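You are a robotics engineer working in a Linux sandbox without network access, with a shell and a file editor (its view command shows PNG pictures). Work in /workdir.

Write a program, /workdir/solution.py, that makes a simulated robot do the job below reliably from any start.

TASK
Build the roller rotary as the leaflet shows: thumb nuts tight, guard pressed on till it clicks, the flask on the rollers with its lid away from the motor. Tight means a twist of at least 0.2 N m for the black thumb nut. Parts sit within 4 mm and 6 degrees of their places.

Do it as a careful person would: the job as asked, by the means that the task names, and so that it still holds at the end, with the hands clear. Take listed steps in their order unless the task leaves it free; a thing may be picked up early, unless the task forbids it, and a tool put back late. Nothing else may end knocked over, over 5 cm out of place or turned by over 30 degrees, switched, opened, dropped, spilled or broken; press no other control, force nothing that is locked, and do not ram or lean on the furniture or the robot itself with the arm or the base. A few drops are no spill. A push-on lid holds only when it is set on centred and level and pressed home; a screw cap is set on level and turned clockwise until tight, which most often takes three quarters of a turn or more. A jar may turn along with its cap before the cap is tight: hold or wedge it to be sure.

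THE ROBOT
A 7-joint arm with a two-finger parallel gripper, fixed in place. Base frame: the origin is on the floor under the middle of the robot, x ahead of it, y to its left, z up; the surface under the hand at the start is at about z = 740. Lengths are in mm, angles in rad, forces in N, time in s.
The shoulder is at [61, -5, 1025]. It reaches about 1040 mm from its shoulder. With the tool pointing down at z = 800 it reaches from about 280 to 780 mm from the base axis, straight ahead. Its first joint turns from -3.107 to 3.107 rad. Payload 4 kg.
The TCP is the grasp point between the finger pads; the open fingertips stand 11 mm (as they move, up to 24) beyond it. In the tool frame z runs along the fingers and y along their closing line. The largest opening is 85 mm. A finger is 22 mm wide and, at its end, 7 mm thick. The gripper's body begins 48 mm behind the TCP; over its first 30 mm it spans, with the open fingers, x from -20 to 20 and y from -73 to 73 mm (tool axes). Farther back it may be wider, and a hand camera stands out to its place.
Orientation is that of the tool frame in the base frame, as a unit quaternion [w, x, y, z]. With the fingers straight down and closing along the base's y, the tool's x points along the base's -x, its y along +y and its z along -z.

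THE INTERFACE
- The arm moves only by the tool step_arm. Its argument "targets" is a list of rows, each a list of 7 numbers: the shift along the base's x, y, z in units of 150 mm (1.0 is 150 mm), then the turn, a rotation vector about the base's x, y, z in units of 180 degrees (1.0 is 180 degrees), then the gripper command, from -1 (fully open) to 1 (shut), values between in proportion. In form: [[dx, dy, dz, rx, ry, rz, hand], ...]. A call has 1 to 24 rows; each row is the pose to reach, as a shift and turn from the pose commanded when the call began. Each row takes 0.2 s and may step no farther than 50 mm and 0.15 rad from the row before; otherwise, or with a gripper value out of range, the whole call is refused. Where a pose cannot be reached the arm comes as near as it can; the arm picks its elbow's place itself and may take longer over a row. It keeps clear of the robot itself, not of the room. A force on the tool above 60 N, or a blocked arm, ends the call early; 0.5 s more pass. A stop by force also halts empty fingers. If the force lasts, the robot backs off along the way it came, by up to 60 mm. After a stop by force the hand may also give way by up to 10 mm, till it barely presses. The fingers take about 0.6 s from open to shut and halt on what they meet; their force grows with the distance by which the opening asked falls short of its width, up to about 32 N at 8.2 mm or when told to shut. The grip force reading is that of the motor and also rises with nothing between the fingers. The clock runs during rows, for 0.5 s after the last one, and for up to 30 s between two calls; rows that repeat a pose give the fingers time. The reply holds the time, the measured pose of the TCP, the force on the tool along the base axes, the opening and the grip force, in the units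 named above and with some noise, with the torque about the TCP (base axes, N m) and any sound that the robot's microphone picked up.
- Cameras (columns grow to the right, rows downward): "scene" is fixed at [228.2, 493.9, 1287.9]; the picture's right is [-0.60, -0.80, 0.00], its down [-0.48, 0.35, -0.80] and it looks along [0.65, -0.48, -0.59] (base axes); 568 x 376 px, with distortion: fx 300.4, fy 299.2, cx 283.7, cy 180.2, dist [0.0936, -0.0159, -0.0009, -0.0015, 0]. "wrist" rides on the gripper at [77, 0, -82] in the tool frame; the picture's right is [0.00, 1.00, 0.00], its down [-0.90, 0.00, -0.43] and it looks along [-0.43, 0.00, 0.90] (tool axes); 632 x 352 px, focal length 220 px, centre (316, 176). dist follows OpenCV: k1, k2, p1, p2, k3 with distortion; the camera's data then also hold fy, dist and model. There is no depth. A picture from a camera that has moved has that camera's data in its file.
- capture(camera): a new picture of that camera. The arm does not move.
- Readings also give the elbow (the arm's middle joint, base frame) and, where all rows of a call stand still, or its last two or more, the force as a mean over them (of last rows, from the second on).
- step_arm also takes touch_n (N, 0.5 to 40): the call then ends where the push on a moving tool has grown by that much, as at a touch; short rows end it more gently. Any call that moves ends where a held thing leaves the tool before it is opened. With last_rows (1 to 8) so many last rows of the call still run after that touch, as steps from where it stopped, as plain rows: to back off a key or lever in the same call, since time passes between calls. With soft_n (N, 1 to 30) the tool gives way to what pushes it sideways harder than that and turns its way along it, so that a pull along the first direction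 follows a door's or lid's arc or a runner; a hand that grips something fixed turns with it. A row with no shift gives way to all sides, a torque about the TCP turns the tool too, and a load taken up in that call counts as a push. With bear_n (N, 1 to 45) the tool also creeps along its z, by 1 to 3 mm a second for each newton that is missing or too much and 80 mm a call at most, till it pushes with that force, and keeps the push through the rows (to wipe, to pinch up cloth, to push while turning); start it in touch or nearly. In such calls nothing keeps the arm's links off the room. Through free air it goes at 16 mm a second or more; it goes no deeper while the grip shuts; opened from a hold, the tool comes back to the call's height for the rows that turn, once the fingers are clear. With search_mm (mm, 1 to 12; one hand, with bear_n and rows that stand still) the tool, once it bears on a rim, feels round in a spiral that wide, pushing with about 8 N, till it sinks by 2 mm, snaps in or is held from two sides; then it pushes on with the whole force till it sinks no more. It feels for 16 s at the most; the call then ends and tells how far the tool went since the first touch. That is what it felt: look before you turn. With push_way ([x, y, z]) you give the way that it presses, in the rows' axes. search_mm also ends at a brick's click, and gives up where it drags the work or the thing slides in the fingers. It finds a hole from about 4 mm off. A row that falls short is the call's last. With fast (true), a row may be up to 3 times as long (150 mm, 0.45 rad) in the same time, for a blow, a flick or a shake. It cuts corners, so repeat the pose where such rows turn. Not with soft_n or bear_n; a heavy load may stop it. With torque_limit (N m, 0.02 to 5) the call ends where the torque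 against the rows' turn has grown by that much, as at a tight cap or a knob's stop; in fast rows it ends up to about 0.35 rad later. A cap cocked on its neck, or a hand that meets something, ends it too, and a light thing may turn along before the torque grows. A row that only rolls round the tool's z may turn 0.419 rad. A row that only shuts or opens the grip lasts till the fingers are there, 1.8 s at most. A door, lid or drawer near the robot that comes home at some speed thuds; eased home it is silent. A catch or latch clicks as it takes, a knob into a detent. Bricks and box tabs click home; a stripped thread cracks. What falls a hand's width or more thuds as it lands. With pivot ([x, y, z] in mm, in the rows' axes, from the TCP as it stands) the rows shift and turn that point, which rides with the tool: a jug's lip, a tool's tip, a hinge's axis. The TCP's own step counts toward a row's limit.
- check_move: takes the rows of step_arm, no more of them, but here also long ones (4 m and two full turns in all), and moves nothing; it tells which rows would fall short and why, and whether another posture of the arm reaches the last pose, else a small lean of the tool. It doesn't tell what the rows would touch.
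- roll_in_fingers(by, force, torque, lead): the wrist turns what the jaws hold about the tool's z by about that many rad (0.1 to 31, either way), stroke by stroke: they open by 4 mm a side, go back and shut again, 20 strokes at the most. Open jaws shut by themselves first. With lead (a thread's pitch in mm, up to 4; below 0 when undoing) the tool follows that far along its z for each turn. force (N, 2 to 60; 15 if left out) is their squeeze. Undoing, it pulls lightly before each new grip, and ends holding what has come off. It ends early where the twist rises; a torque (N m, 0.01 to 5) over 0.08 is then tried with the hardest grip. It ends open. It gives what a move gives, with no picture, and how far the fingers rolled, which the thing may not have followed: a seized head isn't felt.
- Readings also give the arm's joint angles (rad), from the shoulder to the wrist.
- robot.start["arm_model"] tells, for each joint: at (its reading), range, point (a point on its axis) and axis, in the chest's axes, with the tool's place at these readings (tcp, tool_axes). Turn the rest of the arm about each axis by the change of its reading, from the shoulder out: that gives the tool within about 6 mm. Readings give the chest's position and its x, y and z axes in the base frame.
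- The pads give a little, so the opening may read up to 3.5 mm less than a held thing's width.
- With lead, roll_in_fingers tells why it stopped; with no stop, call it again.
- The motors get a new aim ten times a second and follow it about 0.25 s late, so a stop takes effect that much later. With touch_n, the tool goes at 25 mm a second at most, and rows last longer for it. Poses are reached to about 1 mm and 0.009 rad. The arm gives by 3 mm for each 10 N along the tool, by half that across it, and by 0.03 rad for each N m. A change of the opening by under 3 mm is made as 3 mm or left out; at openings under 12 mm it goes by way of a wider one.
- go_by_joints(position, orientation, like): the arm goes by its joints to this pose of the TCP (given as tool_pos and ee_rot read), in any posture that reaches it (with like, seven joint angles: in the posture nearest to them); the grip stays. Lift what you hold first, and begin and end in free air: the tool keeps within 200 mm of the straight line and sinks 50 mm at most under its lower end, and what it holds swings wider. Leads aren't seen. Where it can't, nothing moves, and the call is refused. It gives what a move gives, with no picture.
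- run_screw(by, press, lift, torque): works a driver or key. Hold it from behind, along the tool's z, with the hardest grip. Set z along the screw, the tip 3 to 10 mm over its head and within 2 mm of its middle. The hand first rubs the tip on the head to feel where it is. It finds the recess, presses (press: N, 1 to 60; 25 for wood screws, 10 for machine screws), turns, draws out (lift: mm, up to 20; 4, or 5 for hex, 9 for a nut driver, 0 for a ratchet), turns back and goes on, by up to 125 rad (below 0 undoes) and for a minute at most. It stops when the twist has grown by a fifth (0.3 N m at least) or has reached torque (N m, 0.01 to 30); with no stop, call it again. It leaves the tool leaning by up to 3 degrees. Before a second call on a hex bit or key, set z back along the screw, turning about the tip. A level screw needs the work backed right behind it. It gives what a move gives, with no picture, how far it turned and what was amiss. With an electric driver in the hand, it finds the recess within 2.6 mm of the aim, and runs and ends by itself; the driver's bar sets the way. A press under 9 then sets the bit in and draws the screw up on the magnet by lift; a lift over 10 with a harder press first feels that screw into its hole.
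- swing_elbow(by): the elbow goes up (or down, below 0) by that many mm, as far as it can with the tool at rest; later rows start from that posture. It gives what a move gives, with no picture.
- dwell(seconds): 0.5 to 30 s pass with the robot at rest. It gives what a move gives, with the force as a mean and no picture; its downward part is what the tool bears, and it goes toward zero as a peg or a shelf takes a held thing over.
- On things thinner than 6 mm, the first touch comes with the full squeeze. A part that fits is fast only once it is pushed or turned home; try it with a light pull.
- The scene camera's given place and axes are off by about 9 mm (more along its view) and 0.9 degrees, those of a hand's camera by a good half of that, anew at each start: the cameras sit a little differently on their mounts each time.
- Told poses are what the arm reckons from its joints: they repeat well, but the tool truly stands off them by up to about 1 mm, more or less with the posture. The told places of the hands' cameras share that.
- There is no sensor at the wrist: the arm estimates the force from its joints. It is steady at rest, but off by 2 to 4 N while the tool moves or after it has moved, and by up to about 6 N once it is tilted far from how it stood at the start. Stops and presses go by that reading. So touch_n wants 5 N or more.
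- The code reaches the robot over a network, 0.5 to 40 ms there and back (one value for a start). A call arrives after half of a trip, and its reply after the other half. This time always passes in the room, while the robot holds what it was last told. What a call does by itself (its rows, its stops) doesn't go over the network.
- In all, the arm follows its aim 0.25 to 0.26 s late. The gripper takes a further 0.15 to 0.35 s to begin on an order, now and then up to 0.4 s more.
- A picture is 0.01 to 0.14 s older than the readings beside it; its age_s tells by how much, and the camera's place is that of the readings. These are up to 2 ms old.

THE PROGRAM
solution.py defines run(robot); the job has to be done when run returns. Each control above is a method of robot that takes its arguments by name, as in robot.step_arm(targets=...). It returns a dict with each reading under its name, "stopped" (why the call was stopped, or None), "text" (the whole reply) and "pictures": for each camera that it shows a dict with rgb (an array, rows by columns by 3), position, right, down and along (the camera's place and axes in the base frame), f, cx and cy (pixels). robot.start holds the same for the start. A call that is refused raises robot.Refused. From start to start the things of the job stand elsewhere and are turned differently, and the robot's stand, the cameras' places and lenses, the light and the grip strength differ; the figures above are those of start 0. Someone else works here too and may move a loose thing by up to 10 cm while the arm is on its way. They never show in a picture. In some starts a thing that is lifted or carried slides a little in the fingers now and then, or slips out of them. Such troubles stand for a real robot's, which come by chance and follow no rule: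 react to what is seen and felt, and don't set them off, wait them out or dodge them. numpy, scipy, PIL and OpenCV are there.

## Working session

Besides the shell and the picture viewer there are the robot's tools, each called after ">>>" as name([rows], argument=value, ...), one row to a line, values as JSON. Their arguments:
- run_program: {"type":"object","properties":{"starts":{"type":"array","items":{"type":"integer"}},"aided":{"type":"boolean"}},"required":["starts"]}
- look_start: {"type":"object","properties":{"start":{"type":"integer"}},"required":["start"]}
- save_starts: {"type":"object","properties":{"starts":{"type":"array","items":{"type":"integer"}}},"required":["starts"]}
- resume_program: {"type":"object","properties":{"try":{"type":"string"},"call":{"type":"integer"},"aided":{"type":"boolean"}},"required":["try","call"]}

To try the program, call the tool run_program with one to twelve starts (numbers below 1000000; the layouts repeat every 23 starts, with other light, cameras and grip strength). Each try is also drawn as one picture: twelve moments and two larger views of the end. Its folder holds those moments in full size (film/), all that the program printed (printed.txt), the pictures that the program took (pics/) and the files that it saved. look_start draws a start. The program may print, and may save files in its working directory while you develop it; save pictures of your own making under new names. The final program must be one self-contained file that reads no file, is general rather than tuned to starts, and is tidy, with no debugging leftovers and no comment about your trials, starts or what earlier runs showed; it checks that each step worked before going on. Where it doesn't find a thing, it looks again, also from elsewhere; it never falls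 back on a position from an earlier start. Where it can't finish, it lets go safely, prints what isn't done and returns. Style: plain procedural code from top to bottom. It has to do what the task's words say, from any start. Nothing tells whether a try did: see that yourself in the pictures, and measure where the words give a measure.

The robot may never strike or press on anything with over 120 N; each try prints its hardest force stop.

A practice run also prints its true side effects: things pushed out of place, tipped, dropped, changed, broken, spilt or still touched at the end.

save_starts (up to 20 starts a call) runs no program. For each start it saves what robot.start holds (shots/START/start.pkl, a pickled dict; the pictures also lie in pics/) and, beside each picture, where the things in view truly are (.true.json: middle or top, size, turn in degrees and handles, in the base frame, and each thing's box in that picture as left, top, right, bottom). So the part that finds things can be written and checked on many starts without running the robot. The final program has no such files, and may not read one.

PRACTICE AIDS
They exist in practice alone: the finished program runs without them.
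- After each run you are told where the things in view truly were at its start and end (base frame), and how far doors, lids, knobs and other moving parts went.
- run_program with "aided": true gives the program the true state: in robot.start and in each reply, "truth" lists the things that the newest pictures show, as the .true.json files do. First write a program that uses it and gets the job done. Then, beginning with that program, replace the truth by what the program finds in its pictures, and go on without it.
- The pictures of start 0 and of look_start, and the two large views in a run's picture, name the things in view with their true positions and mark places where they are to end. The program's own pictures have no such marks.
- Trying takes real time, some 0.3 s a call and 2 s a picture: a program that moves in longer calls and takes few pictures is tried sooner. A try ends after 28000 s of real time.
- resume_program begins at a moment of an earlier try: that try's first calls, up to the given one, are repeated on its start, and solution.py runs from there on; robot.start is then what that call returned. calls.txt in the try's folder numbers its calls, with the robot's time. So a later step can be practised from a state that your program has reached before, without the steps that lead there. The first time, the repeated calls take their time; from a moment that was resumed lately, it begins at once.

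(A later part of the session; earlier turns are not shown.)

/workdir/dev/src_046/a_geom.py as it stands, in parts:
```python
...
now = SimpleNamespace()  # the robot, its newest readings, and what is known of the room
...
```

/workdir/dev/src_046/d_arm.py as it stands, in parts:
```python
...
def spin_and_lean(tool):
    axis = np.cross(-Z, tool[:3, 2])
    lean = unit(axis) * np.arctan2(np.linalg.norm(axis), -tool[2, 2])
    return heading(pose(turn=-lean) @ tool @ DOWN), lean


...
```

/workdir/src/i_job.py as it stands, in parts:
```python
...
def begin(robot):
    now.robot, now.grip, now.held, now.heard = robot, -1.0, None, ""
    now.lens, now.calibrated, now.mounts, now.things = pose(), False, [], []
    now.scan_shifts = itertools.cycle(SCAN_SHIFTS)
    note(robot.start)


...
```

```bash
cd /workdir && cat src/d_arm.py src/f_plan.py
```

```text
# ---------------------------------------------------------------- the arm

SHOULDER, UPPER_ARM, FOREARM, HAND_LENGTH = np.array([60.0, 0.0, 1024.8]), 420.8, 314.3, 309.5
MOST_BEND = 1.98  # of the wrist
DOWN = pose(turn=Y * np.pi)


def wrist_of(tools):
    return tools[..., :3, 3] - HAND_LENGTH * tools[..., :3, 2] - SHOULDER


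def posture(tools):
    """The joint angles, with the elbow up, for one pose of the tool or an array of them."""
    wrist = wrist_of(tools)
    span = np.linalg.norm(wrist, axis=-1)
    first = np.arctan2(wrist[..., 1], wrist[..., 0])
    elbow = np.arccos(np.clip((span ** 2 - UPPER_ARM ** 2 - FOREARM ** 2) / (2 * UPPER_ARM * FOREARM), -1, 1))
    second = np.arccos(wrist[..., 2] / span) - np.arctan2(FOREARM * np.sin(elbow), UPPER_ARM + FOREARM * np.cos(elbow))
    c, s, cp, sp = (f(a)[..., None] for a in (first, second + elbow) for f in (np.cos, np.sin))
    x, y, up = (tools[..., k, :3] for k in range(3))
    ahead, left = c * x + s * y, c * y - s * x
    across, along = cp * ahead - sp * up, sp * ahead + cp * up
    return np.stack([first, second, 0 * first, elbow, -np.arctan2(left[..., 2], across[..., 2]),
                     np.arccos(np.clip(along[..., 2], -1, 1)), -np.arctan2(-along[..., 1], along[..., 0])], -1)


def in_reach(tools, slack=3.0):
    wrist, angles = wrist_of(tools), np.abs(posture(tools))
    span = np.linalg.norm(wrist, axis=-1)
    return ((265 < span) & (span < UPPER_ARM + FOREARM - slack) & (wrist[..., 0] > 120) & (angles[..., 4] < 1.4) &
            (0.2 < angles[..., 5]) & (angles[..., 6] < 2.6))


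def drawn_in(tool, slack=3.0):
    """The pose, moved level toward the robot as far as it takes to reach it."""
    wrist = wrist_of(tool)
    excess = np.hypot(*wrist[:2]) - np.sqrt((UPPER_ARM + FOREARM - slack) ** 2 - wrist[2] ** 2)
    return shifted(tool, -unit(wrist * (1, 1, 0)) * max(excess, 0))


def upright(xyz, spin, lean=(0, 0, 0)):
    """A pose with the fingers down, spun about the vertical and then leaned by a rotation vector."""
    return pose(xyz, lean) @ pose(turn=Z * spin) @ DOWN


def spin_and_lean(tool):
    axis = np.cross(-Z, tool[:3, 2])
    lean = unit(axis) * np.arctan2(np.linalg.norm(axis), -tool[2, 2])
    return heading(pose(turn=-lean) @ tool @ DOWN), lean


def note(reply, aim=None):
    """Keep the newest readings, and the pose last commanded where that is known."""
    w, x, y, z = reply["ee_rot"]
    now.reply, now.tool = reply, pose(reply["tool_pos"], Rotation.from_quat([x, y, z, w]).as_matrix())
    now.aim = now.tool if aim is None or reply["stopped"] else aim
    now.heard += reply.get("heard") or ""
    return reply


def send(poses, **options):
    """Run the tool through poses. Tells whether it got to the end unstopped."""
    poses = [p for a, b in zip([now.aim, *poses], poses) for p in line(a, b, 48)]
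    while poses:
        batch, poses = poses[:24], poses[24:]
        rows = [[*map(float, (p[:3, 3] - now.aim[:3, 3]) / 150), *map(float, turn_between(now.aim, p) / np.pi), now.grip]
                for p in batch]
        note(now.robot.step_arm(targets=rows, **options), batch[-1])
        trace("send", len(batch), options, (now.tool - batch[-1])[:3, 3], turn_between(batch[-1], now.tool) * 1000, readings())
        if now.reply["stopped"]:
            return False
        if distance(now.tool, now.aim) > 15 and np.linalg.norm(now.reply["force"]) < 9:  # out of reach
            now.aim = now.tool
            return False
    return True


def line(start, end, stride):
    turn = turn_between(start, end)
    count = int(max(distance(start, end) / stride, np.linalg.norm(turn) / 0.14)) + 1
    return [pose(start[:3, 3] + (end - start)[:3, 3] * k, pose(turn=turn * k)[:3, :3] @ start[:3, :3])
            for k in np.arange(1, count + 1) / count]


def slide(end, stride=25, **options):
    """Move the tool straight to a pose. Tells whether it got there unstopped."""
    return send(line(now.aim, end, stride), **options)


def swing(start, end, straighten):
    """Poses from start to end that spin the hand the way round that its last joint allows; it may straighten up between."""
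    (spin_a, lean_a), (spin_b, lean_b) = spin_and_lean(start), spin_and_lean(end)
    a, b = np.array(now.reply["joint angles"]), posture(end)
    expected = b[0] + b[4] + b[6] - (a[0] + a[4] + a[6] - a[2] * np.cos(a[1]))
    spin = expected + wrap(spin_b - spin_a - expected)
    pace = 4 if straighten else 1
    tilt = pace * max(np.linalg.norm(lean_a), np.linalg.norm(lean_b)) if straighten else np.linalg.norm(lean_b - lean_a)
    count = int(max(distance(start, end) / 40, (abs(spin) + tilt) / 0.13)) + 1
    return [drawn_in(upright(start[:3, 3] + (end - start)[:3, 3] * k, spin_a + spin * k,
                             lean_a * max(0, 1 - pace * k) + lean_b * max(0, 1 - pace * (1 - k))))
            for k in np.arange(1, count + 1) / count]


def by_joints(tool):
    x, y, z, w = Rotation.from_matrix(tool[:3, :3]).as_quat().tolist()
    note(now.robot.go_by_joints(position=tool[:3, 3].tolist(), orientation=[w, x, y, z], like=posture(tool).tolist()))


def unwind():
    """Where the arm has wound itself into an odd posture, raise the hand and bring the arm back by its joints."""
    angles = now.reply["joint angles"]
    if angles[5] < 0 or abs(angles[2]) > 1.5:
        slide(drawn_in(shifted(now.aim, Z * max(0, 1030 - now.aim[2, 3]))))
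        by_joints(upright((480, now.tool[1, 3] / 2, 1060), np.pi))


def set_opening(width):
    now.grip = float(np.clip(1 - width / 42.5, -1, 1))
    send([now.aim] * 3)


def opening():
    return round(float(np.clip(now.reply["gripper_width"], 0, 85)))
# ---------------------------------------------------------------- planning grasps and ways

CARRY_HEIGHT = TABLE + 72  # above every loose part
LINE_OF_SIGHT = hull([prism(1, [(100, -82), (55, -82), (0, -5), (40, -5)], -16, 16, "dark")])  # from camera to pads


def obstacles(but=None):
    return np.vstack([np.zeros((0, 3))] + [apply(t.at, SHAPES[t.kind].cloud) for t in now.things if t is not but])


def rotary():
    """Points all over the base and what has been put on it."""
    return np.vstack([apply(t.at, SHAPES[t.kind].cloud) for t in now.things if t.done])


def touches(body, at, cloud, margin):
    """Whether a body at a pose comes within the margin of any point of a cloud."""
    points = apply(inverse(at), cloud)
    close = ((points > body.corners.min(0) - margin) & (points < body.corners.max(0) + margin)).all(1)
    return inside(points[close], body, margin).any()


def lowest(body, at):
    return apply(at, body.corners)[:, 2].min()


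def hand_clear(tool, width, cloud, margin):
    hand = hand_shape(min(85, round(width)))
    return lowest(hand, tool) > TABLE + min(margin, 1.5) and not touches(hand, tool, cloud, margin)


@functools.cache
def grasps(kind):
    """Every grasp of a kind: the tool's pose in the part's axes, the width, the pinched point, and how poor the grasp is."""
    found = []
    for rank, (point, closing, width, depths, *aside) in enumerate(PINCHES[kind]):
        for side, pitch, depth in itertools.product(BOTH, np.arange(0, 360, 5) * DEG, depths):
            way = pose(turn=closing * pitch)[:3, :3] @ (X if closing[2] else -Z)
            if kind in ("roller", "flask") and way[2] > -0.5:
                continue
            axes = np.array([np.cross(side * closing, way), side * closing, way]).T
            tool = pose(point + axes @ (sum(aside), 0, depth - fingertip(width)), axes)
            found.append((tool, width, point, 0.04 * min(rank, 3) + 0.02 * (depths[0] - depth)))
    tools, widths, points, costs = map(np.array, zip(*found))
    return SimpleNamespace(tools=tools, widths=widths, points=points, costs=costs)


def levelled(kind, at):
    """A round part's pose, turned about its own axis so that its grasps come from straight above."""
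    if kind not in AXES or abs(at[2, :3] @ AXES[kind]) > 0.7:
        return at
    axis = AXES[kind]
    start = Z if axis[0] else X
    return at @ pose(turn=axis * np.arctan2(at[2, :3] @ np.cross(axis, start), at[2, :3] @ start))


def strain(tools, most_lean):
    """How awkward poses of the tool are; infinite for those that won't do."""
    lean = np.arccos(np.clip(-tools[..., 2, 2], -1, 1))
    cost, good = np.full(lean.shape, np.inf), lean < most_lean * DEG
    tools, lean = tools[good], lean[good]
    angles, bend = np.abs(posture(tools)), posture(pose(100 * Z) @ tools)[:, 5]
    stretch = np.maximum(0, np.linalg.norm(wrist_of(tools), axis=1) - 712)
    joints = 0.01 * angles[:, 6] + 0.05 * angles[:, 4] + 0.3 * np.maximum(0, bend - 1.5)
    awkward = lean + lean ** 2 + joints + 0.004 * stretch
    cost[good] = np.where(in_reach(tools) & (bend < MOST_BEND), awkward, np.inf)
    return cost


def stand(kind, at, most_lean=56, rolls=(0,), rise=0):
    """A place of a part, with the tool's pose and its cost for each turn that leaves the part alike and each grasp.

    Rolls tilt the jaws against the part's faces, to reach farther; rise is the way straight up that must be in reach too.
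    """
    grips, tools, extra = grasps(kind), [], []
    for roll in rolls:
        pinched = np.array([pose((0, 0, (p - g[:3, 3]) @ g[:3, 2])) for g, p in zip(grips.tools, grips.points)])
        rolled = grips.tools @ pinched @ pose(turn=X * roll * DEG) @ np.linalg.inv(pinched)
        tools += [levelled(kind, at) @ turn @ rolled for turn in ALIKE[kind]]
        extra += [0.015 * abs(roll)] * len(ALIKE[kind])
    tools = np.array(tools)
    costs = np.maximum(strain(tools, most_lean), strain(pose(Z * rise) @ tools, most_lean)) + np.array(extra)[:, None]
    return SimpleNamespace(kind=kind, at=at, tools=tools, costs=costs, least=costs.min(0), tried={})


def approach(place, grasp, cloud):
    """The best pose of the tool for a grasp at a place with the hand clear of all else, and the opening it needs.

    A grasp that has no such pose is struck from the place's list.
    """
    if grasp in place.tried:
        return place.tried[grasp]
    width, own = grasps(place.kind).widths[grasp], apply(place.at, SHAPES[place.kind].cloud)
    order = [k for k in np.argsort(place.costs[:, grasp])[:20] if np.isfinite(place.costs[k, grasp])]
    costs = {k: place.costs[k, grasp] + 0.15 * touches(LINE_OF_SIGHT, place.tools[k, grasp], cloud, 0) for k in order}
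    choices = itertools.product(order, ((20, 4, 0), (12, 2.5, 0.03), (7, 1, 0.1)))
    for k, (spare, margin, _) in sorted(choices, key=lambda c: costs[c[0]] + c[1][2]):
        tool = place.tools[k, grasp]
        if (hand_clear(tool, width + spare, own, 0.5) and hand_clear(tool, width, cloud, margin) and
                all(hand_clear(tool @ pose(-Z * back), width + spare, cloud, margin) for back in (0, 20, 45))):
            place.tried[grasp] = SimpleNamespace(tool=tool, opening=width + spare, width=width, grasp=grasp)
            return place.tried[grasp]
    place.least[grasp] = np.inf


def move_cost(start, end):
    return start.least + end.least + grasps(start.kind).costs


def link(start, end, cloud):
    """How to take a part at one place so that it can be put down at another; None where no grasp serves both."""
    costs = move_cost(start, end)
    for grasp in np.argsort(costs)[:np.isfinite(costs).sum()]:
        if approach(start, grasp, cloud) and approach(end, grasp, cloud):
            return approach(start, grasp, cloud), approach(end, grasp, cloud)


def free_spots(cloud, radius):
    """Two free patches of the table for a thing of this radius, one near the robot and one far, the better first."""
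    spots = np.array([(x, y) for x in range(370, 671, 30) for y in range(-390, 481, 30) if 430 < np.hypot(x, y) < 680])
    room = np.array([np.linalg.norm(cloud[:, :2] - spot, axis=1).min() for spot in spots]) - radius
    detour = np.linalg.norm(spots - (540, now.base.at[1, 3]), axis=1)
    worth = np.minimum(room, 70) + 5 * np.minimum(room - 10, 0) - 0.1 * detour
    best = [np.where((np.hypot(*spots.T) > 560) == far, worth, -np.inf).argmax() for far in (False, True)]
    return spots[sorted(best, key=lambda k: -worth[k])]


def stages(kind, cloud):
    """Places on free patches of the table to lay a part down on, in each way that it can lie."""
    body, places = SHAPES[kind], []
    for spot, (up, height), turn in itertools.product(free_spots(cloud, body.radius), LYING[kind], turns_about(Z, 12)):
        at = turn @ lying_pose(up, height)
        at = shifted(at, (*(spot - apply(at, body.corners.mean(0))[:2]), TABLE))
        if not touches(body, at, cloud, 8):
            places.append(stand(kind, at))
    return places


def seat_pose(seat, height):
    """The pose of a part at a height over its seat. A nut at the edge of the arm's reach leans as little as it must."""
    at = now.base.at @ seat.place @ pose(Z * height)
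    if seat.kind != "nut":
        return at
    tip = apply(now.base.at, (*seat.place[:2, 3], STUD_TOP))
    axis = np.cross(unit((tip - SHOULDER) * (1, 1, 0)), Z)
    leans = [pose(tip, axis * lean) @ pose(-tip) for lean in np.arange(0, 4, 0.25) * DEG]
    spans = np.linalg.norm(wrist_of(np.array(leans) @ pose(tip + 40 * Z) @ DOWN), axis=1)
    return leans[np.maximum(spans, UPPER_ARM + FOREARM - 5).argmin()] @ at


def route(part, seat):
    """How to take a part next, how to put it, and where on the table it goes first if no one grasp gets it to its seat.

    Where no chain of grasps gets it there, a part that lies on top of something at least goes onto the table; else None.
    """
    cloud = obstacles(part)
    start = stand(part.kind, part.at, rolls=(0,) if part.kind in AXES else (0, -3, 3, -6, 6, -9, 9, -12, 12))
    end = stand(part.kind, seat_pose(seat, seat.drop), seat.most_lean, rise=seat.rise)
    if link(start, end, cloud):
        return *link(start, end, cloud), None
    places = [start, end, *stages(part.kind, cloud)]
    costs = np.array([[1 + move_cost(a, b).min() for b in places] for a in places])
    while True:
        following = dijkstra(costs.T, indices=1, return_predecessors=True)[1]
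        if following[0] < 0:
            break
        here = 0
        while here != 1 and link(places[here], places[following[here]], cloud):
            here = following[here]
        if here == 1:
            return *link(start, places[following[0]], cloud), places[following[0]]
        for k in (here, following[here]):
            costs[k] = costs[:, k] = [1 + move_cost(places[k], other).min() for other in places]
    if lowest(SHAPES[part.kind], part.at) > TABLE + 8:
        for stage in sorted(places[2:], key=lambda place: move_cost(start, place).min()):
            if link(start, stage, cloud):
                return *link(start, stage, cloud), stage


def drag_way(part):
    """The pose for the edge of the shut fingertips on top of a part, and the shift that drags it toward free room.

    A bar is dragged crosswise, which also tips it over where it stands on its edge.
    """
    body, cloud, hand = SHAPES[part.kind], obstacles(part), hand_shape(0)
    own, middle, others = apply(part.at, body.cloud), apply(part.at, body.corners.mean(0)), cKDTree(cloud)

    def worth(way):
        lengthwise = abs(unit(way) @ part.at[:3, 0]) * (part.kind == "bar")
        return min(others.query(own + way)[0].min(), 45) - 0.15 * abs(np.hypot(*(middle + way)[:2]) - 550) - 100 * lengthwise

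    ways = sorted((length * turn[:3, 0] for turn in turns_about(Z, 24) for length in (50, 25)), key=worth, reverse=True)
    ways = [way for way in ways if not any(touches(body, shifted(part.at, way * k), cloud, -3) for k in (0.3, 0.6, 1))]
    tops = apply(part.at, body.skin[body.skin_normals @ part.at[2, :3] > 0.8])
    tops = sorted(tops, key=lambda top: np.hypot(*(top - middle)[:2]) - 3 * top[2])[:40:5]
    for top, way in itertools.product(tops, ways[:12]):
        tools = np.array([upright(top, np.arctan2(way[1], way[0]) + spin * DEG, unit(np.cross(Z, way)) * lean * DEG)
                          for spin in range(0, 360, 90) for lean in (18, -18, 36, -36)])
        costs = np.maximum(strain(tools, 40), strain(pose(way) @ tools, 40))
        for tool in tools[np.argsort(costs)[:np.isfinite(costs).sum()]]:
            corners = apply(tool, hand.corners)
            tool = shifted(tool, top - corners[corners[:, 2] < corners[:, 2].min() + 0.1].mean(0))
            if all(hand_clear(shifted(tool, by), 0, cloud, 2) for by in (30 * Z, 0 * Z, way / 2, way)):
                return tool, way
    raise Trouble(f"the fingers can't get at the {part.kind}")


def travel(goal):
    """Go to a pose through free air, over everything and round the leaflets."""
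    unwind()
    cloud, start = obstacles(now.held), now.aim
    bodies = [(hand_shape(opening()), pose())] + ([(SHAPES[now.held.kind], now.hold)] if now.held else [])

    def crowded(tool, margin, floor):
        return any(lowest(body, tool @ at) < floor or touches(body, tool @ at, cloud, margin) for body, at in bodies)

    def aloft(tool, height, pull):
        return drawn_in(shifted(tool, Z * (height - tool[2, 3]) - pull * unit(wrist_of(tool) * (1, 1, 0))))

    for rise, pull, straighten in sorted(itertools.product((0, 25, 50, 90, 140, 200), (0, 50, 120, 200), (0, 1)), key=sum):
        top = max(start[2, 3], goal[2, 3]) + rise
        first, last = aloft(start, top, pull), aloft(goal, top, pull)
        up, across, down = line(start, first, 30), swing(first, last, straighten), line(last, goal, 30)
        bend = max(MOST_BEND, posture(start)[5] + 0.01, posture(goal)[5] + 0.01)
        if (posture(np.array(up + across + down))[:, 5].max() < bend and
                not any(crowded(p, 10, CARRY_HEIGHT - 8) for p in across) and
                not any(crowded(p, 0, TABLE) for p in up + down)):
            break
    else:
        raise Trouble("no free way was found for the hand")
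    trace("travel", rise, pull, straighten)
    if not send(up * (distance(start, first) > 1) + across + down):
        raise Trouble(f"the arm was stopped on its way ({now.reply['stopped']})")
    if abs(now.reply["joint angles"][2]) > 0.5:
        note(now.robot.swing_elbow(by=200), now.aim)
```

```bash
cd /workdir && ls dev && cat dev/resume.py && cat build.py && ls -t dev/exp_*.py | head -3 | xargs tail -n 60; sed -n 270,300p runs/055_start271/calls.txt
```

```text
a.png
askew.py
b.png
base.py
cal.pkl
cal0.pkl
chk.py
data.py
drops.py
drops_nut.py
drops_seat.py
env.py
exp_g1.py
exp_g2.py
exp_g3.py
exp_n1.py
exp_n2.py
final_030.py
final_038.py
final_046.py
final_054.py
fl2.py
flip.py
folw.py
g243.py
g246.py
g246b.py
gheld.py
gheld2.py
gheld3.py
h1.py
held.py
kin.py
lay.py
leaf.pkl
lint.py
m0.png
m1.png
m1.py
m2.py
m3.py
meas.py
mont.py
nutcases.pkl
nutcases.py
nutdump.out
nutdump.pkl
nutdump.py
nuteval.py
nutrows.pkl
o1
o1.png
o2
p1.py
p2.py
q.py
q2.py
rect.py
rep.py
resume.py
rolls.py
shots0.pkl
shots1.pkl
show.py
slips.py
src_035
src_038
src_046
sv.py
t1.py
t2.py
t3.py
t4.py
t5.py
t6.py
t7.py
tab.py
tracing.py
x.py
import glob
def restore(robot,run,n):
    begin(robot)
    f=lambda n: pickle.load(open(glob.glob(f'/workdir/runs/{run}*/v{n:03d}.pkl')[0],'rb'))
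    now.mounts=[inverse(f(k)['tool'])@f(k)['told'] for k in range(1,12)]; now.mount=now.mounts[0]
    d=f(n); now.lens=d['lens']; now.calibrated=True
    now.things=[SimpleNamespace(kind=k,at=at,done=dn) for k,at,dn,h in d['things']]; now.hold=d['hold']
    for t,x in zip(now.things,d['things']):
        if x[3]: now.held=t; now.width=now.reply['gripper_width']
    now.base=[t for t in now.things if t.kind=='base'][0]; now.grip=1. if now.held else 1-now.reply['gripper_width']/42.5 if now.reply['gripper_width']<85 else -1.
"""build.py dev|final: joins src/*.py into solution.py"""
import glob,re,sys
parts=[open(f).read().strip('\n') for f in sorted(glob.glob('/workdir/src/*.py'))]
if sys.argv[1]=='dev':
    parts.insert(1,open('/workdir/dev/tracing.py').read())
    parts+=[open(f).read() for f in sys.argv[2:]]
text='\n\n\n'.join(parts)+'\n'
if sys.argv[1]=='dev': text+='\n_run=run\ndef run(robot): _run(_Spy(robot))\n'
if sys.argv[1]=='final':
    text=re.sub(r'(?m)^ *trace(_view)?\(.*\n','',text)
compile(text,'solution.py','exec')
open('/workdir/solution.py','w').write(text)
print(len(text.split('\n')),'lines')
==> dev/exp_n2.py <==
import json,glob
def replay_survey(robot,run):
    begin(robot); look(); mount=now.mount.copy(); here=now.tool
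    def pic(f):
        d=json.load(open(f[:-3]+'json')); d['rgb']=cv2.imread(f)[...,::-1]
        now.tool=pose(d['position'],Rotation.from_matrix(np.array([d['right'],d['down'],d['along']]).T).as_matrix())@inverse(mount)
        return make_view(d,85)
    F=sorted(glob.glob(f'/workdir/runs/{run}/pics/*_wrist.png'))[1:14]
    V=[pic(f) for f in F[:10]]
    at=find_base(V[:5],V[5:]); now.base=SimpleNamespace(kind='base',at=at,done=True); now.things.append(now.base)
    find_leaflets(V); find_missing(V,WHOLE_TABLE)
    now.base.at,now.lens,_=calibrate(V+[pic(f) for f in F[10:]],at,(4,3,2,2)); now.tool=here
def run(robot):
    replay_survey(robot,'046_start253'); seats=steps()
    for s in seats[:7]:
        s.part=[t for t in now.things if t.kind==s.kind and not t.done][0]; mark_done(s.part,s)
    s=seats[7]; s.part=min((t for t in now.things if t.kind=='nut'),key=lambda t:np.hypot(*(t.at[:2,3]-(432,-9)))); mark_done(s.part,s,0.3)
    now.grip=1-now.reply['gripper_width']/42.5
    if now.reply['gripper_width']<5:
        s.part.done=False; recover(s.part,s); print('done',s.part.done,s.height)
    do_step(s)

==> dev/exp_n1.py <==
def run(robot):
    begin(robot)
    print(robot.start['text'][:700])
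    r=robot.capture(camera="wrist")
    print('  ',[(x['name'][-4:],x['centre'],x['yaw'],x['tilt']) for x in r['truth'] if x['name']=='rotary base' or 'nut' in x['name'] and x['centre'][2]>800], spin_and_lean(now.tool))

==> dev/exp_g3.py <==
def run(robot):
    restore(robot,'040_start246',len(glob.glob('/workdir/runs/040_start246/v*.pkl')))
    now.things=[t for t in now.things if t.kind not in('flask','guard')]
    take_stock(views_round((500,130)),window_round((500,130)))
    search_table(['flask'])
    do_step(steps()[-2])
    print('heard',now.heard)
270 923.1 s step_arm
271 925.2 s step_arm
272 925.3 s capture
273 926.3 s step_arm
274 927.8 s step_arm
275 932.1 s step_arm
276 932.8 s step_arm
277 933.6 s step_arm
278 935.1 s step_arm
279 935.8 s step_arm
280 995.6 s roll_in_fingers
281 996.3 s step_arm
282 1068.2 s roll_in_fingers
283 1068.9 s step_arm
284 1139.5 s roll_in_fingers
285 1141.0 s step_arm
286 1142.9 s step_arm
287 1145.3 s step_arm
288 1147.0 s swing_elbow
289 1147.0 s capture
290 1152.4 s step_arm
291 1153.3 s step_arm
292 1155.3 s swing_elbow
293 1155.3 s capture
294 1157.4 s step_arm
295 1161.3 s step_arm
296 1162.9 s step_arm
297 1196.6 s roll_in_fingers
298 1197.3 s step_arm
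299 1208.7 s roll_in_fingers
300 1210.2 s step_arm
```

```bash
cd /workdir && cp -r src dev/src_054 && cat dev/tracing.py && cat > dev/exp_n3.py <<'E'
def run(robot):
    begin(robot)
    print(robot.start['text'][:900])
    r=robot.capture(camera="scene")
    print('  ',[(x['name'][-4:],x['centre'],x['yaw'],x['tilt']) for x in r['truth'] if x['name']=='rotary base' or 'nut' in x['name'] and x['centre'][2]>800], spin_and_lean(now.tool))
    r=robot.capture(camera="wrist")
    print('  ',[(x['name'][-4:],x['centre'],x['yaw'],x['tilt']) for x in r['truth'] if x['name']=='rotary base' or 'nut' in x['name'] and x['centre'][2]>800], spin_and_lean(now.tool))
E
python build.py dev dev/exp_n3.py
```

```text
import pickle,time
np.set_printoptions(suppress=True,precision=2,linewidth=220)
_log=[None]; _t0=time.time(); _views=[]
def _f(a):
    if isinstance(a,(float,np.floating)): return f'{a:.2f}'
    return str(a)
def trace(*a):
    if _log[0] is None: _log[0]=open('log.txt','w',buffering=1)
    print(f"[{getattr(now,'reply',{}).get('t',0):.0f}|{time.time()-_t0:.0f}]",*map(_f,a),file=_log[0])
def readings():
    r=now.reply
    extra={k:v for k,v in r.items() if 'heard' in k and v}
    return f"F{np.round(r['force']).astype(int).tolist()} w{r['gripper_width']} j{np.round(r['joint angles'],1).tolist()} {r['stopped'] or ''} {extra or ''}"
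def trace_view(v):
    _views.append(1); n=len(_views)
    trace('view',n,'call',_calls[0])
    pickle.dump(dict(jpg=cv2.imencode('.png',v.rgb)[1],told=v.told,f=v.f,centre=v.centre,opening=v.opening,lens=now.lens,calibrated=now.calibrated,tool=now.tool,truth=_T.get('last'),
        things=[(t.kind,t.at,t.done,t is now.held) for t in now.things],hold=getattr(now,'hold',None)),open(f'v{n:03d}.pkl','wb'))

_N={'drive motor':'motor','bearing block':'block','keeper bar':'bar','blue roller':'roller','steel flask':'flask','black thumb nut':'nut','wheel guard':'guard','rotary base':'base'}
_T={}
def truly(kind,place):
    tr=_T.get('last') or []
    b=[x for x in tr if _N.get(x['name'])=='base']; c=[x for x in tr if _N.get(x['name'])==kind]
    if not b or not c: return ''
    B=pose((*b[0]['centre'][:2],740),Z*b[0]['yaw']*DEG); mid=apply(place,(SHAPES[kind].corners.min(0)+SHAPES[kind].corners.max(0))/2)
    return 'TRUE',min((apply(inverse(B),x['centre'])-mid for x in c),key=np.linalg.norm).round(1).tolist()

_calls=[0]
class _Spy:
    def __init__(s,r): s._r=r; s.start=r.start; s.Refused=r.Refused
    def __getattr__(s,k):
        def f(**a):
            r=getattr(s._r,k)(**a); _calls[0]+=1
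            if k=='capture': _T['last']=r.get('truth')
            if r.get('heard'): trace('HEARD',r['heard'])
            return r
        return f
1821 lines
```

>>> resume_program(try="055_start271", call=279, aided=true)

```text
start 271: the program ran to its end; ended at 936 s after 2 calls; force stops 0; side effects: none; picture: runs/056_start271/film.png
truly, at the start (base frame, mm): rotary base middle [603.0, 45.0, 780.0], turned -95.0 degrees; drive motor middle [517.0, -184.0, 761.0], turned -97.0 degrees; bearing block middle [699.0, -141.0, 765.0], turned 165.0 degrees; keeper bar middle [623.0, -305.0, 745.0], turned 127.0 degrees; bearing block middle [699.0, -215.0, 765.0], turned -170.0 degrees; keeper bar middle [392.0, -123.0, 745.0], turned 116.0 degrees; blue roller middle [577.0, 394.0, 765.0], turned -94.0 degrees; blue roller middle [639.0, 389.0, 765.0], turned -94.0 degrees; steel flask middle [433.0, 300.0, 767.0], turned -52.0 degrees; black thumb nut middle [486.0, -50.0, 750.0], turned 40.0 degrees; black thumb nut middle [727.0, 48.0, 750.0], turned -100.0 degrees; black thumb nut middle [489.0, -102.0, 750.0], turned 10.0 degrees; black thumb nut middle [731.0, 131.0, 750.0], turned -43.0 degrees; wheel guard middle [419.0, -322.0, 751.0], turned -124.0 degrees; brown gift box lid flap middle [623.0, -520.0, 741.0], turned to 0.0 degrees (shut 90.0, open 0.0)
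truly, at the end (base frame, mm): rotary base middle [603.0, 45.0, 780.0], turned -95.0 degrees; drive motor middle [611.0, 141.0, 773.0], turned -95.0 degrees; bearing block middle [607.0, 92.0, 777.0], turned 175.0 degrees; keeper bar middle [592.0, -72.0, 807.0], turned 175.0 degrees; bearing block middle [592.0, -71.0, 777.0], turned 175.0 degrees; keeper bar middle [607.0, 91.0, 807.0], turned 175.0 degrees; blue roller middle [622.0, 17.0, 793.0], turned -95.0 degrees; blue roller middle [580.0, 21.0, 793.0], turned -95.0 degrees; steel flask middle [433.0, 300.0, 767.0], turned -52.0 degrees; black thumb nut middle [650.0, 88.0, 822.0], turned 12.0 degrees; black thumb nut middle [550.0, -68.0, 829.0], turned 111.0 degrees; black thumb nut middle [564.0, 95.0, 822.0], turned -2.0 degrees; black thumb nut middle [731.0, 131.0, 750.0], turned -43.0 degrees; wheel guard middle [419.0, -322.0, 751.0], turned -124.0 degrees; rotary leaflet middle [871.0, 81.0, 873.0], turned -90.0 degrees
truly, parts that move: brown gift box lid flap turns from 90 (shut) to 0 (open) degrees: 0 at the start, 0 to 0 on the way, 0 at the end; brown gift box left lid wing turns from 90 (shut) to 0 (open) degrees: 0 at the start, 0 to 0 on the way, 0 at the end
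t: 935.8
tool_pos: [549.3, -69.9, 853.3]
ee_rot: [-0.001, -0.321, 0.947, -0.003]
force: [-0.4, -1.2, -0.1]
wrist_torque: [0.27, -0.05, 0.07]
gripper_width: 38.5
finger_force: 0.0
joint angles: [0.269, 0.709, 0.667, 1.637, -0.501, 0.972, -1.918]
elbow: [329.1, 66.9, 1341.8]
joints allow a turn about the tool's z of: [1.571, -6.283]
chest position: [-0.0, -0.0, 1024.8]
chest axes: [[1.0, 0.0, 0.0], [0.0, 1.0, 0.0], [0.0, 0.0, 1.0]]
   [('base', [603.0, 45.0, 780.0], -95.0, 0), (' nut', [650.0, 88.0, 822.0], 12.0, 0), (' nut', [550.0, -68.0, 829.0], 111.0, 0), (' nut', [564.0, 95.0, 822.0], -2.0, 0)] (0.6536211995236988, array([-0.01, -0.  ,  0.  ]))
   [('base', [603.0, 45.0, 780.0], -95.0, 0), (' nut', [650.0, 88.0, 822.0], 12.0, 0), (' nut', [550.0, -68.0, 829.0], 111.0, 0), (' nut', [564.0, 95.0, 822.0], -2.0, 0)] (0.6536211995236988, array([-0.01, -0.  ,  0.  ]))
```

>>> resume_program(try="055_start271", call=283, aided=true)

```text
start 271: the program ran to its end; ended at 1069 s after 2 calls; force stops 0; side effects: none; picture: runs/057_start271/film.png
truly, at the start (base frame, mm): rotary base middle [603.0, 45.0, 780.0], turned -95.0 degrees; drive motor middle [517.0, -184.0, 761.0], turned -97.0 degrees; bearing block middle [699.0, -141.0, 765.0], turned 165.0 degrees; keeper bar middle [623.0, -305.0, 745.0], turned 127.0 degrees; bearing block middle [699.0, -215.0, 765.0], turned -170.0 degrees; keeper bar middle [392.0, -123.0, 745.0], turned 116.0 degrees; blue roller middle [577.0, 394.0, 765.0], turned -94.0 degrees; blue roller middle [639.0, 389.0, 765.0], turned -94.0 degrees; steel flask middle [433.0, 300.0, 767.0], turned -52.0 degrees; black thumb nut middle [486.0, -50.0, 750.0], turned 40.0 degrees; black thumb nut middle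 [727.0, 48.0, 750.0], turned -100.0 degrees; black thumb nut middle [489.0, -102.0, 750.0], turned 10.0 degrees; black thumb nut middle [731.0, 131.0, 750.0], turned -43.0 degrees; wheel guard middle [419.0, -322.0, 751.0], turned -124.0 degrees; brown gift box lid flap middle [623.0, -520.0, 741.0], turned to 0.0 degrees (shut 90.0, open 0.0)
truly, at the end (base frame, mm): rotary base middle [603.0, 45.0, 780.0], turned -95.0 degrees; drive motor middle [611.0, 141.0, 773.0], turned -95.0 degrees; bearing block middle [607.0, 92.0, 777.0], turned 175.0 degrees; keeper bar middle [592.0, -72.0, 807.0], turned 175.0 degrees; bearing block middle [592.0, -71.0, 777.0], turned 175.0 degrees; keeper bar middle [607.0, 91.0, 807.0], turned 175.0 degrees; blue roller middle [622.0, 17.0, 793.0], turned -95.0 degrees; blue roller middle [580.0, 21.0, 793.0], turned -95.0 degrees; steel flask middle [433.0, 300.0, 767.0], turned -52.0 degrees; black thumb nut middle [650.0, 88.0, 822.0], turned 12.0 degrees; black thumb nut middle [550.0, -68.0, 824.0], turned -138.0 degrees; black thumb nut middle [564.0, 95.0, 822.0], turned -2.0 degrees; black thumb nut middle [731.0, 131.0, 750.0], turned -43.0 degrees; wheel guard middle [419.0, -322.0, 751.0], turned -124.0 degrees; rotary leaflet middle [871.0, 81.0, 873.0], turned -90.0 degrees
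truly, parts that move: brown gift box lid flap turns from 90 (shut) to 0 (open) degrees: 0 at the start, 0 to 0 on the way, 0 at the end
t: 1068.9
tool_pos: [549.2, -68.6, 847.2]
ee_rot: [0.001, 0.282, 0.959, 0.001]
force: [2.0, -0.7, 1.2]
wrist_torque: [0.19, 0.17, 0.12]
gripper_width: 38.5
finger_force: 0.0
joint angles: [0.419, 0.819, 0.963, 1.651, -0.749, 1.08, -2.944]
elbow: [347.1, 118.9, 1307.8]
joints allow a turn about the tool's z of: [0.349, -6.283]
chest position: [-0.0, -0.0, 1024.8]
chest axes: [[1.0, 0.0, 0.0], [0.0, 1.0, 0.0], [0.0, 0.0, 1.0]]
   [('base', [603.0, 45.0, 780.0], -95.0, 0), (' nut', [650.0, 88.0, 822.0], 12.0, 0), (' nut', [550.0, -68.0, 824.0], -138.0, 0), (' nut', [564.0, 95.0, 822.0], -2.0, 0)] (-0.5719899720137662, array([ 0., -0.,  0.]))
   [('base', [603.0, 45.0, 780.0], -95.0, 0), (' nut', [650.0, 88.0, 822.0], 12.0, 0), (' nut', [550.0, -68.0, 824.0], -138.0, 0), (' nut', [564.0, 95.0, 822.0], -2.0, 0)] (-0.5719899720137662, array([ 0., -0.,  0.]))
```

>>> resume_program(try="055_start271", call=284, aided=true)

```text
start 271: the program ran to its end; ended at 1140 s after 2 calls; force stops 0; side effects: none; picture: runs/058_start271/film.png
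truly, at the start (base frame, mm): rotary base middle [603.0, 45.0, 780.0], turned -95.0 degrees; drive motor middle [517.0, -184.0, 761.0], turned -97.0 degrees; bearing block middle [699.0, -141.0, 765.0], turned 165.0 degrees; keeper bar middle [623.0, -305.0, 745.0], turned 127.0 degrees; bearing block middle [699.0, -215.0, 765.0], turned -170.0 degrees; keeper bar middle [392.0, -123.0, 745.0], turned 116.0 degrees; blue roller middle [577.0, 394.0, 765.0], turned -94.0 degrees; blue roller middle [639.0, 389.0, 765.0], turned -94.0 degrees; steel flask middle [433.0, 300.0, 767.0], turned -52.0 degrees; black thumb nut middle [486.0, -50.0, 750.0], turned 40.0 degrees; black thumb nut middle [727.0, 48.0, 750.0], turned -100.0 degrees; black thumb nut middle [489.0, -102.0, 750.0], turned 10.0 degrees; black thumb nut middle [731.0, 131.0, 750.0], turned -43.0 degrees; wheel guard middle [419.0, -322.0, 751.0], turned -124.0 degrees; brown gift box lid flap middle [623.0, -520.0, 741.0], turned to 0.0 degrees (shut 90.0, open 0.0)
truly, at the end (base frame, mm): rotary base middle [600.0, 32.0, 780.0], turned -93.0 degrees; drive motor middle [605.0, 129.0, 773.0], turned -93.0 degrees; bearing block middle [602.0, 80.0, 777.0], turned 177.0 degrees; keeper bar middle [593.0, -85.0, 807.0], turned 177.0 degrees; bearing block middle [594.0, -84.0, 777.0], turned 177.0 degrees; keeper bar middle [602.0, 79.0, 807.0], turned 177.0 degrees; blue roller middle [620.0, 6.0, 793.0], turned -93.0 degrees; blue roller middle [578.0, 8.0, 793.0], turned -93.0 degrees; steel flask middle [433.0, 300.0, 767.0], turned -52.0 degrees; black thumb nut middle [645.0, 77.0, 822.0], turned 14.0 degrees; black thumb nut middle [551.0, -83.0, 822.0], turned -129.0 degrees; black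 thumb nut middle [559.0, 81.0, 822.0], turned 0.0 degrees; black thumb nut middle [731.0, 131.0, 750.0], turned -43.0 degrees; wheel guard middle [419.0, -322.0, 751.0], turned -124.0 degrees; rotary leaflet middle [871.0, 81.0, 873.0], turned -90.0 degrees
truly, parts that move: brown gift box lid flap turns from 90 (shut) to 0 (open) degrees: 0 at the start, 0 to 0 on the way, 0 at the end
t: 1139.5
tool_pos: [551.7, -58.2, 838.8]
ee_rot: [-0.001, 0.87, 0.492, 0.002]
force: [1.8, 0.2, 0.5]
mean force: [1.67, 0.2, 0.42]
wrist_torque: [-0.07, 0.09, 0.0]
gripper_width: 0.0
finger_force: 26.7
joint angles: [0.353, 0.771, 0.789, 1.651, -0.637, 0.993, 1.686]
elbow: [341.0, 96.2, 1322.9]
chest position: [-0.0, -0.0, 1024.8]
chest axes: [[1.0, 0.0, 0.0], [0.0, 1.0, 0.0], [0.0, 0.0, 1.0]]
fingers rolled: 7.33
strokes: 5
stopped: the grip shut on nothing
   [('base', [600.0, 32.0, 780.0], -93.0, 0), (' nut', [645.0, 77.0, 822.0], 14.0, 0), (' nut', [551.0, -83.0, 822.0], -129.0, 0), (' nut', [559.0, 81.0, 822.0], 0.0, 0)] (-2.112235585307325, array([ 0., -0.,  0.]))
   [('base', [600.0, 32.0, 780.0], -93.0, 0), (' nut', [645.0, 77.0, 822.0], 14.0, 0), (' nut', [551.0, -83.0, 822.0], -129.0, 0), (' nut', [559.0, 81.0, 822.0], 0.0, 0)] (-2.112235585307325, array([ 0., -0.,  0.]))
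```

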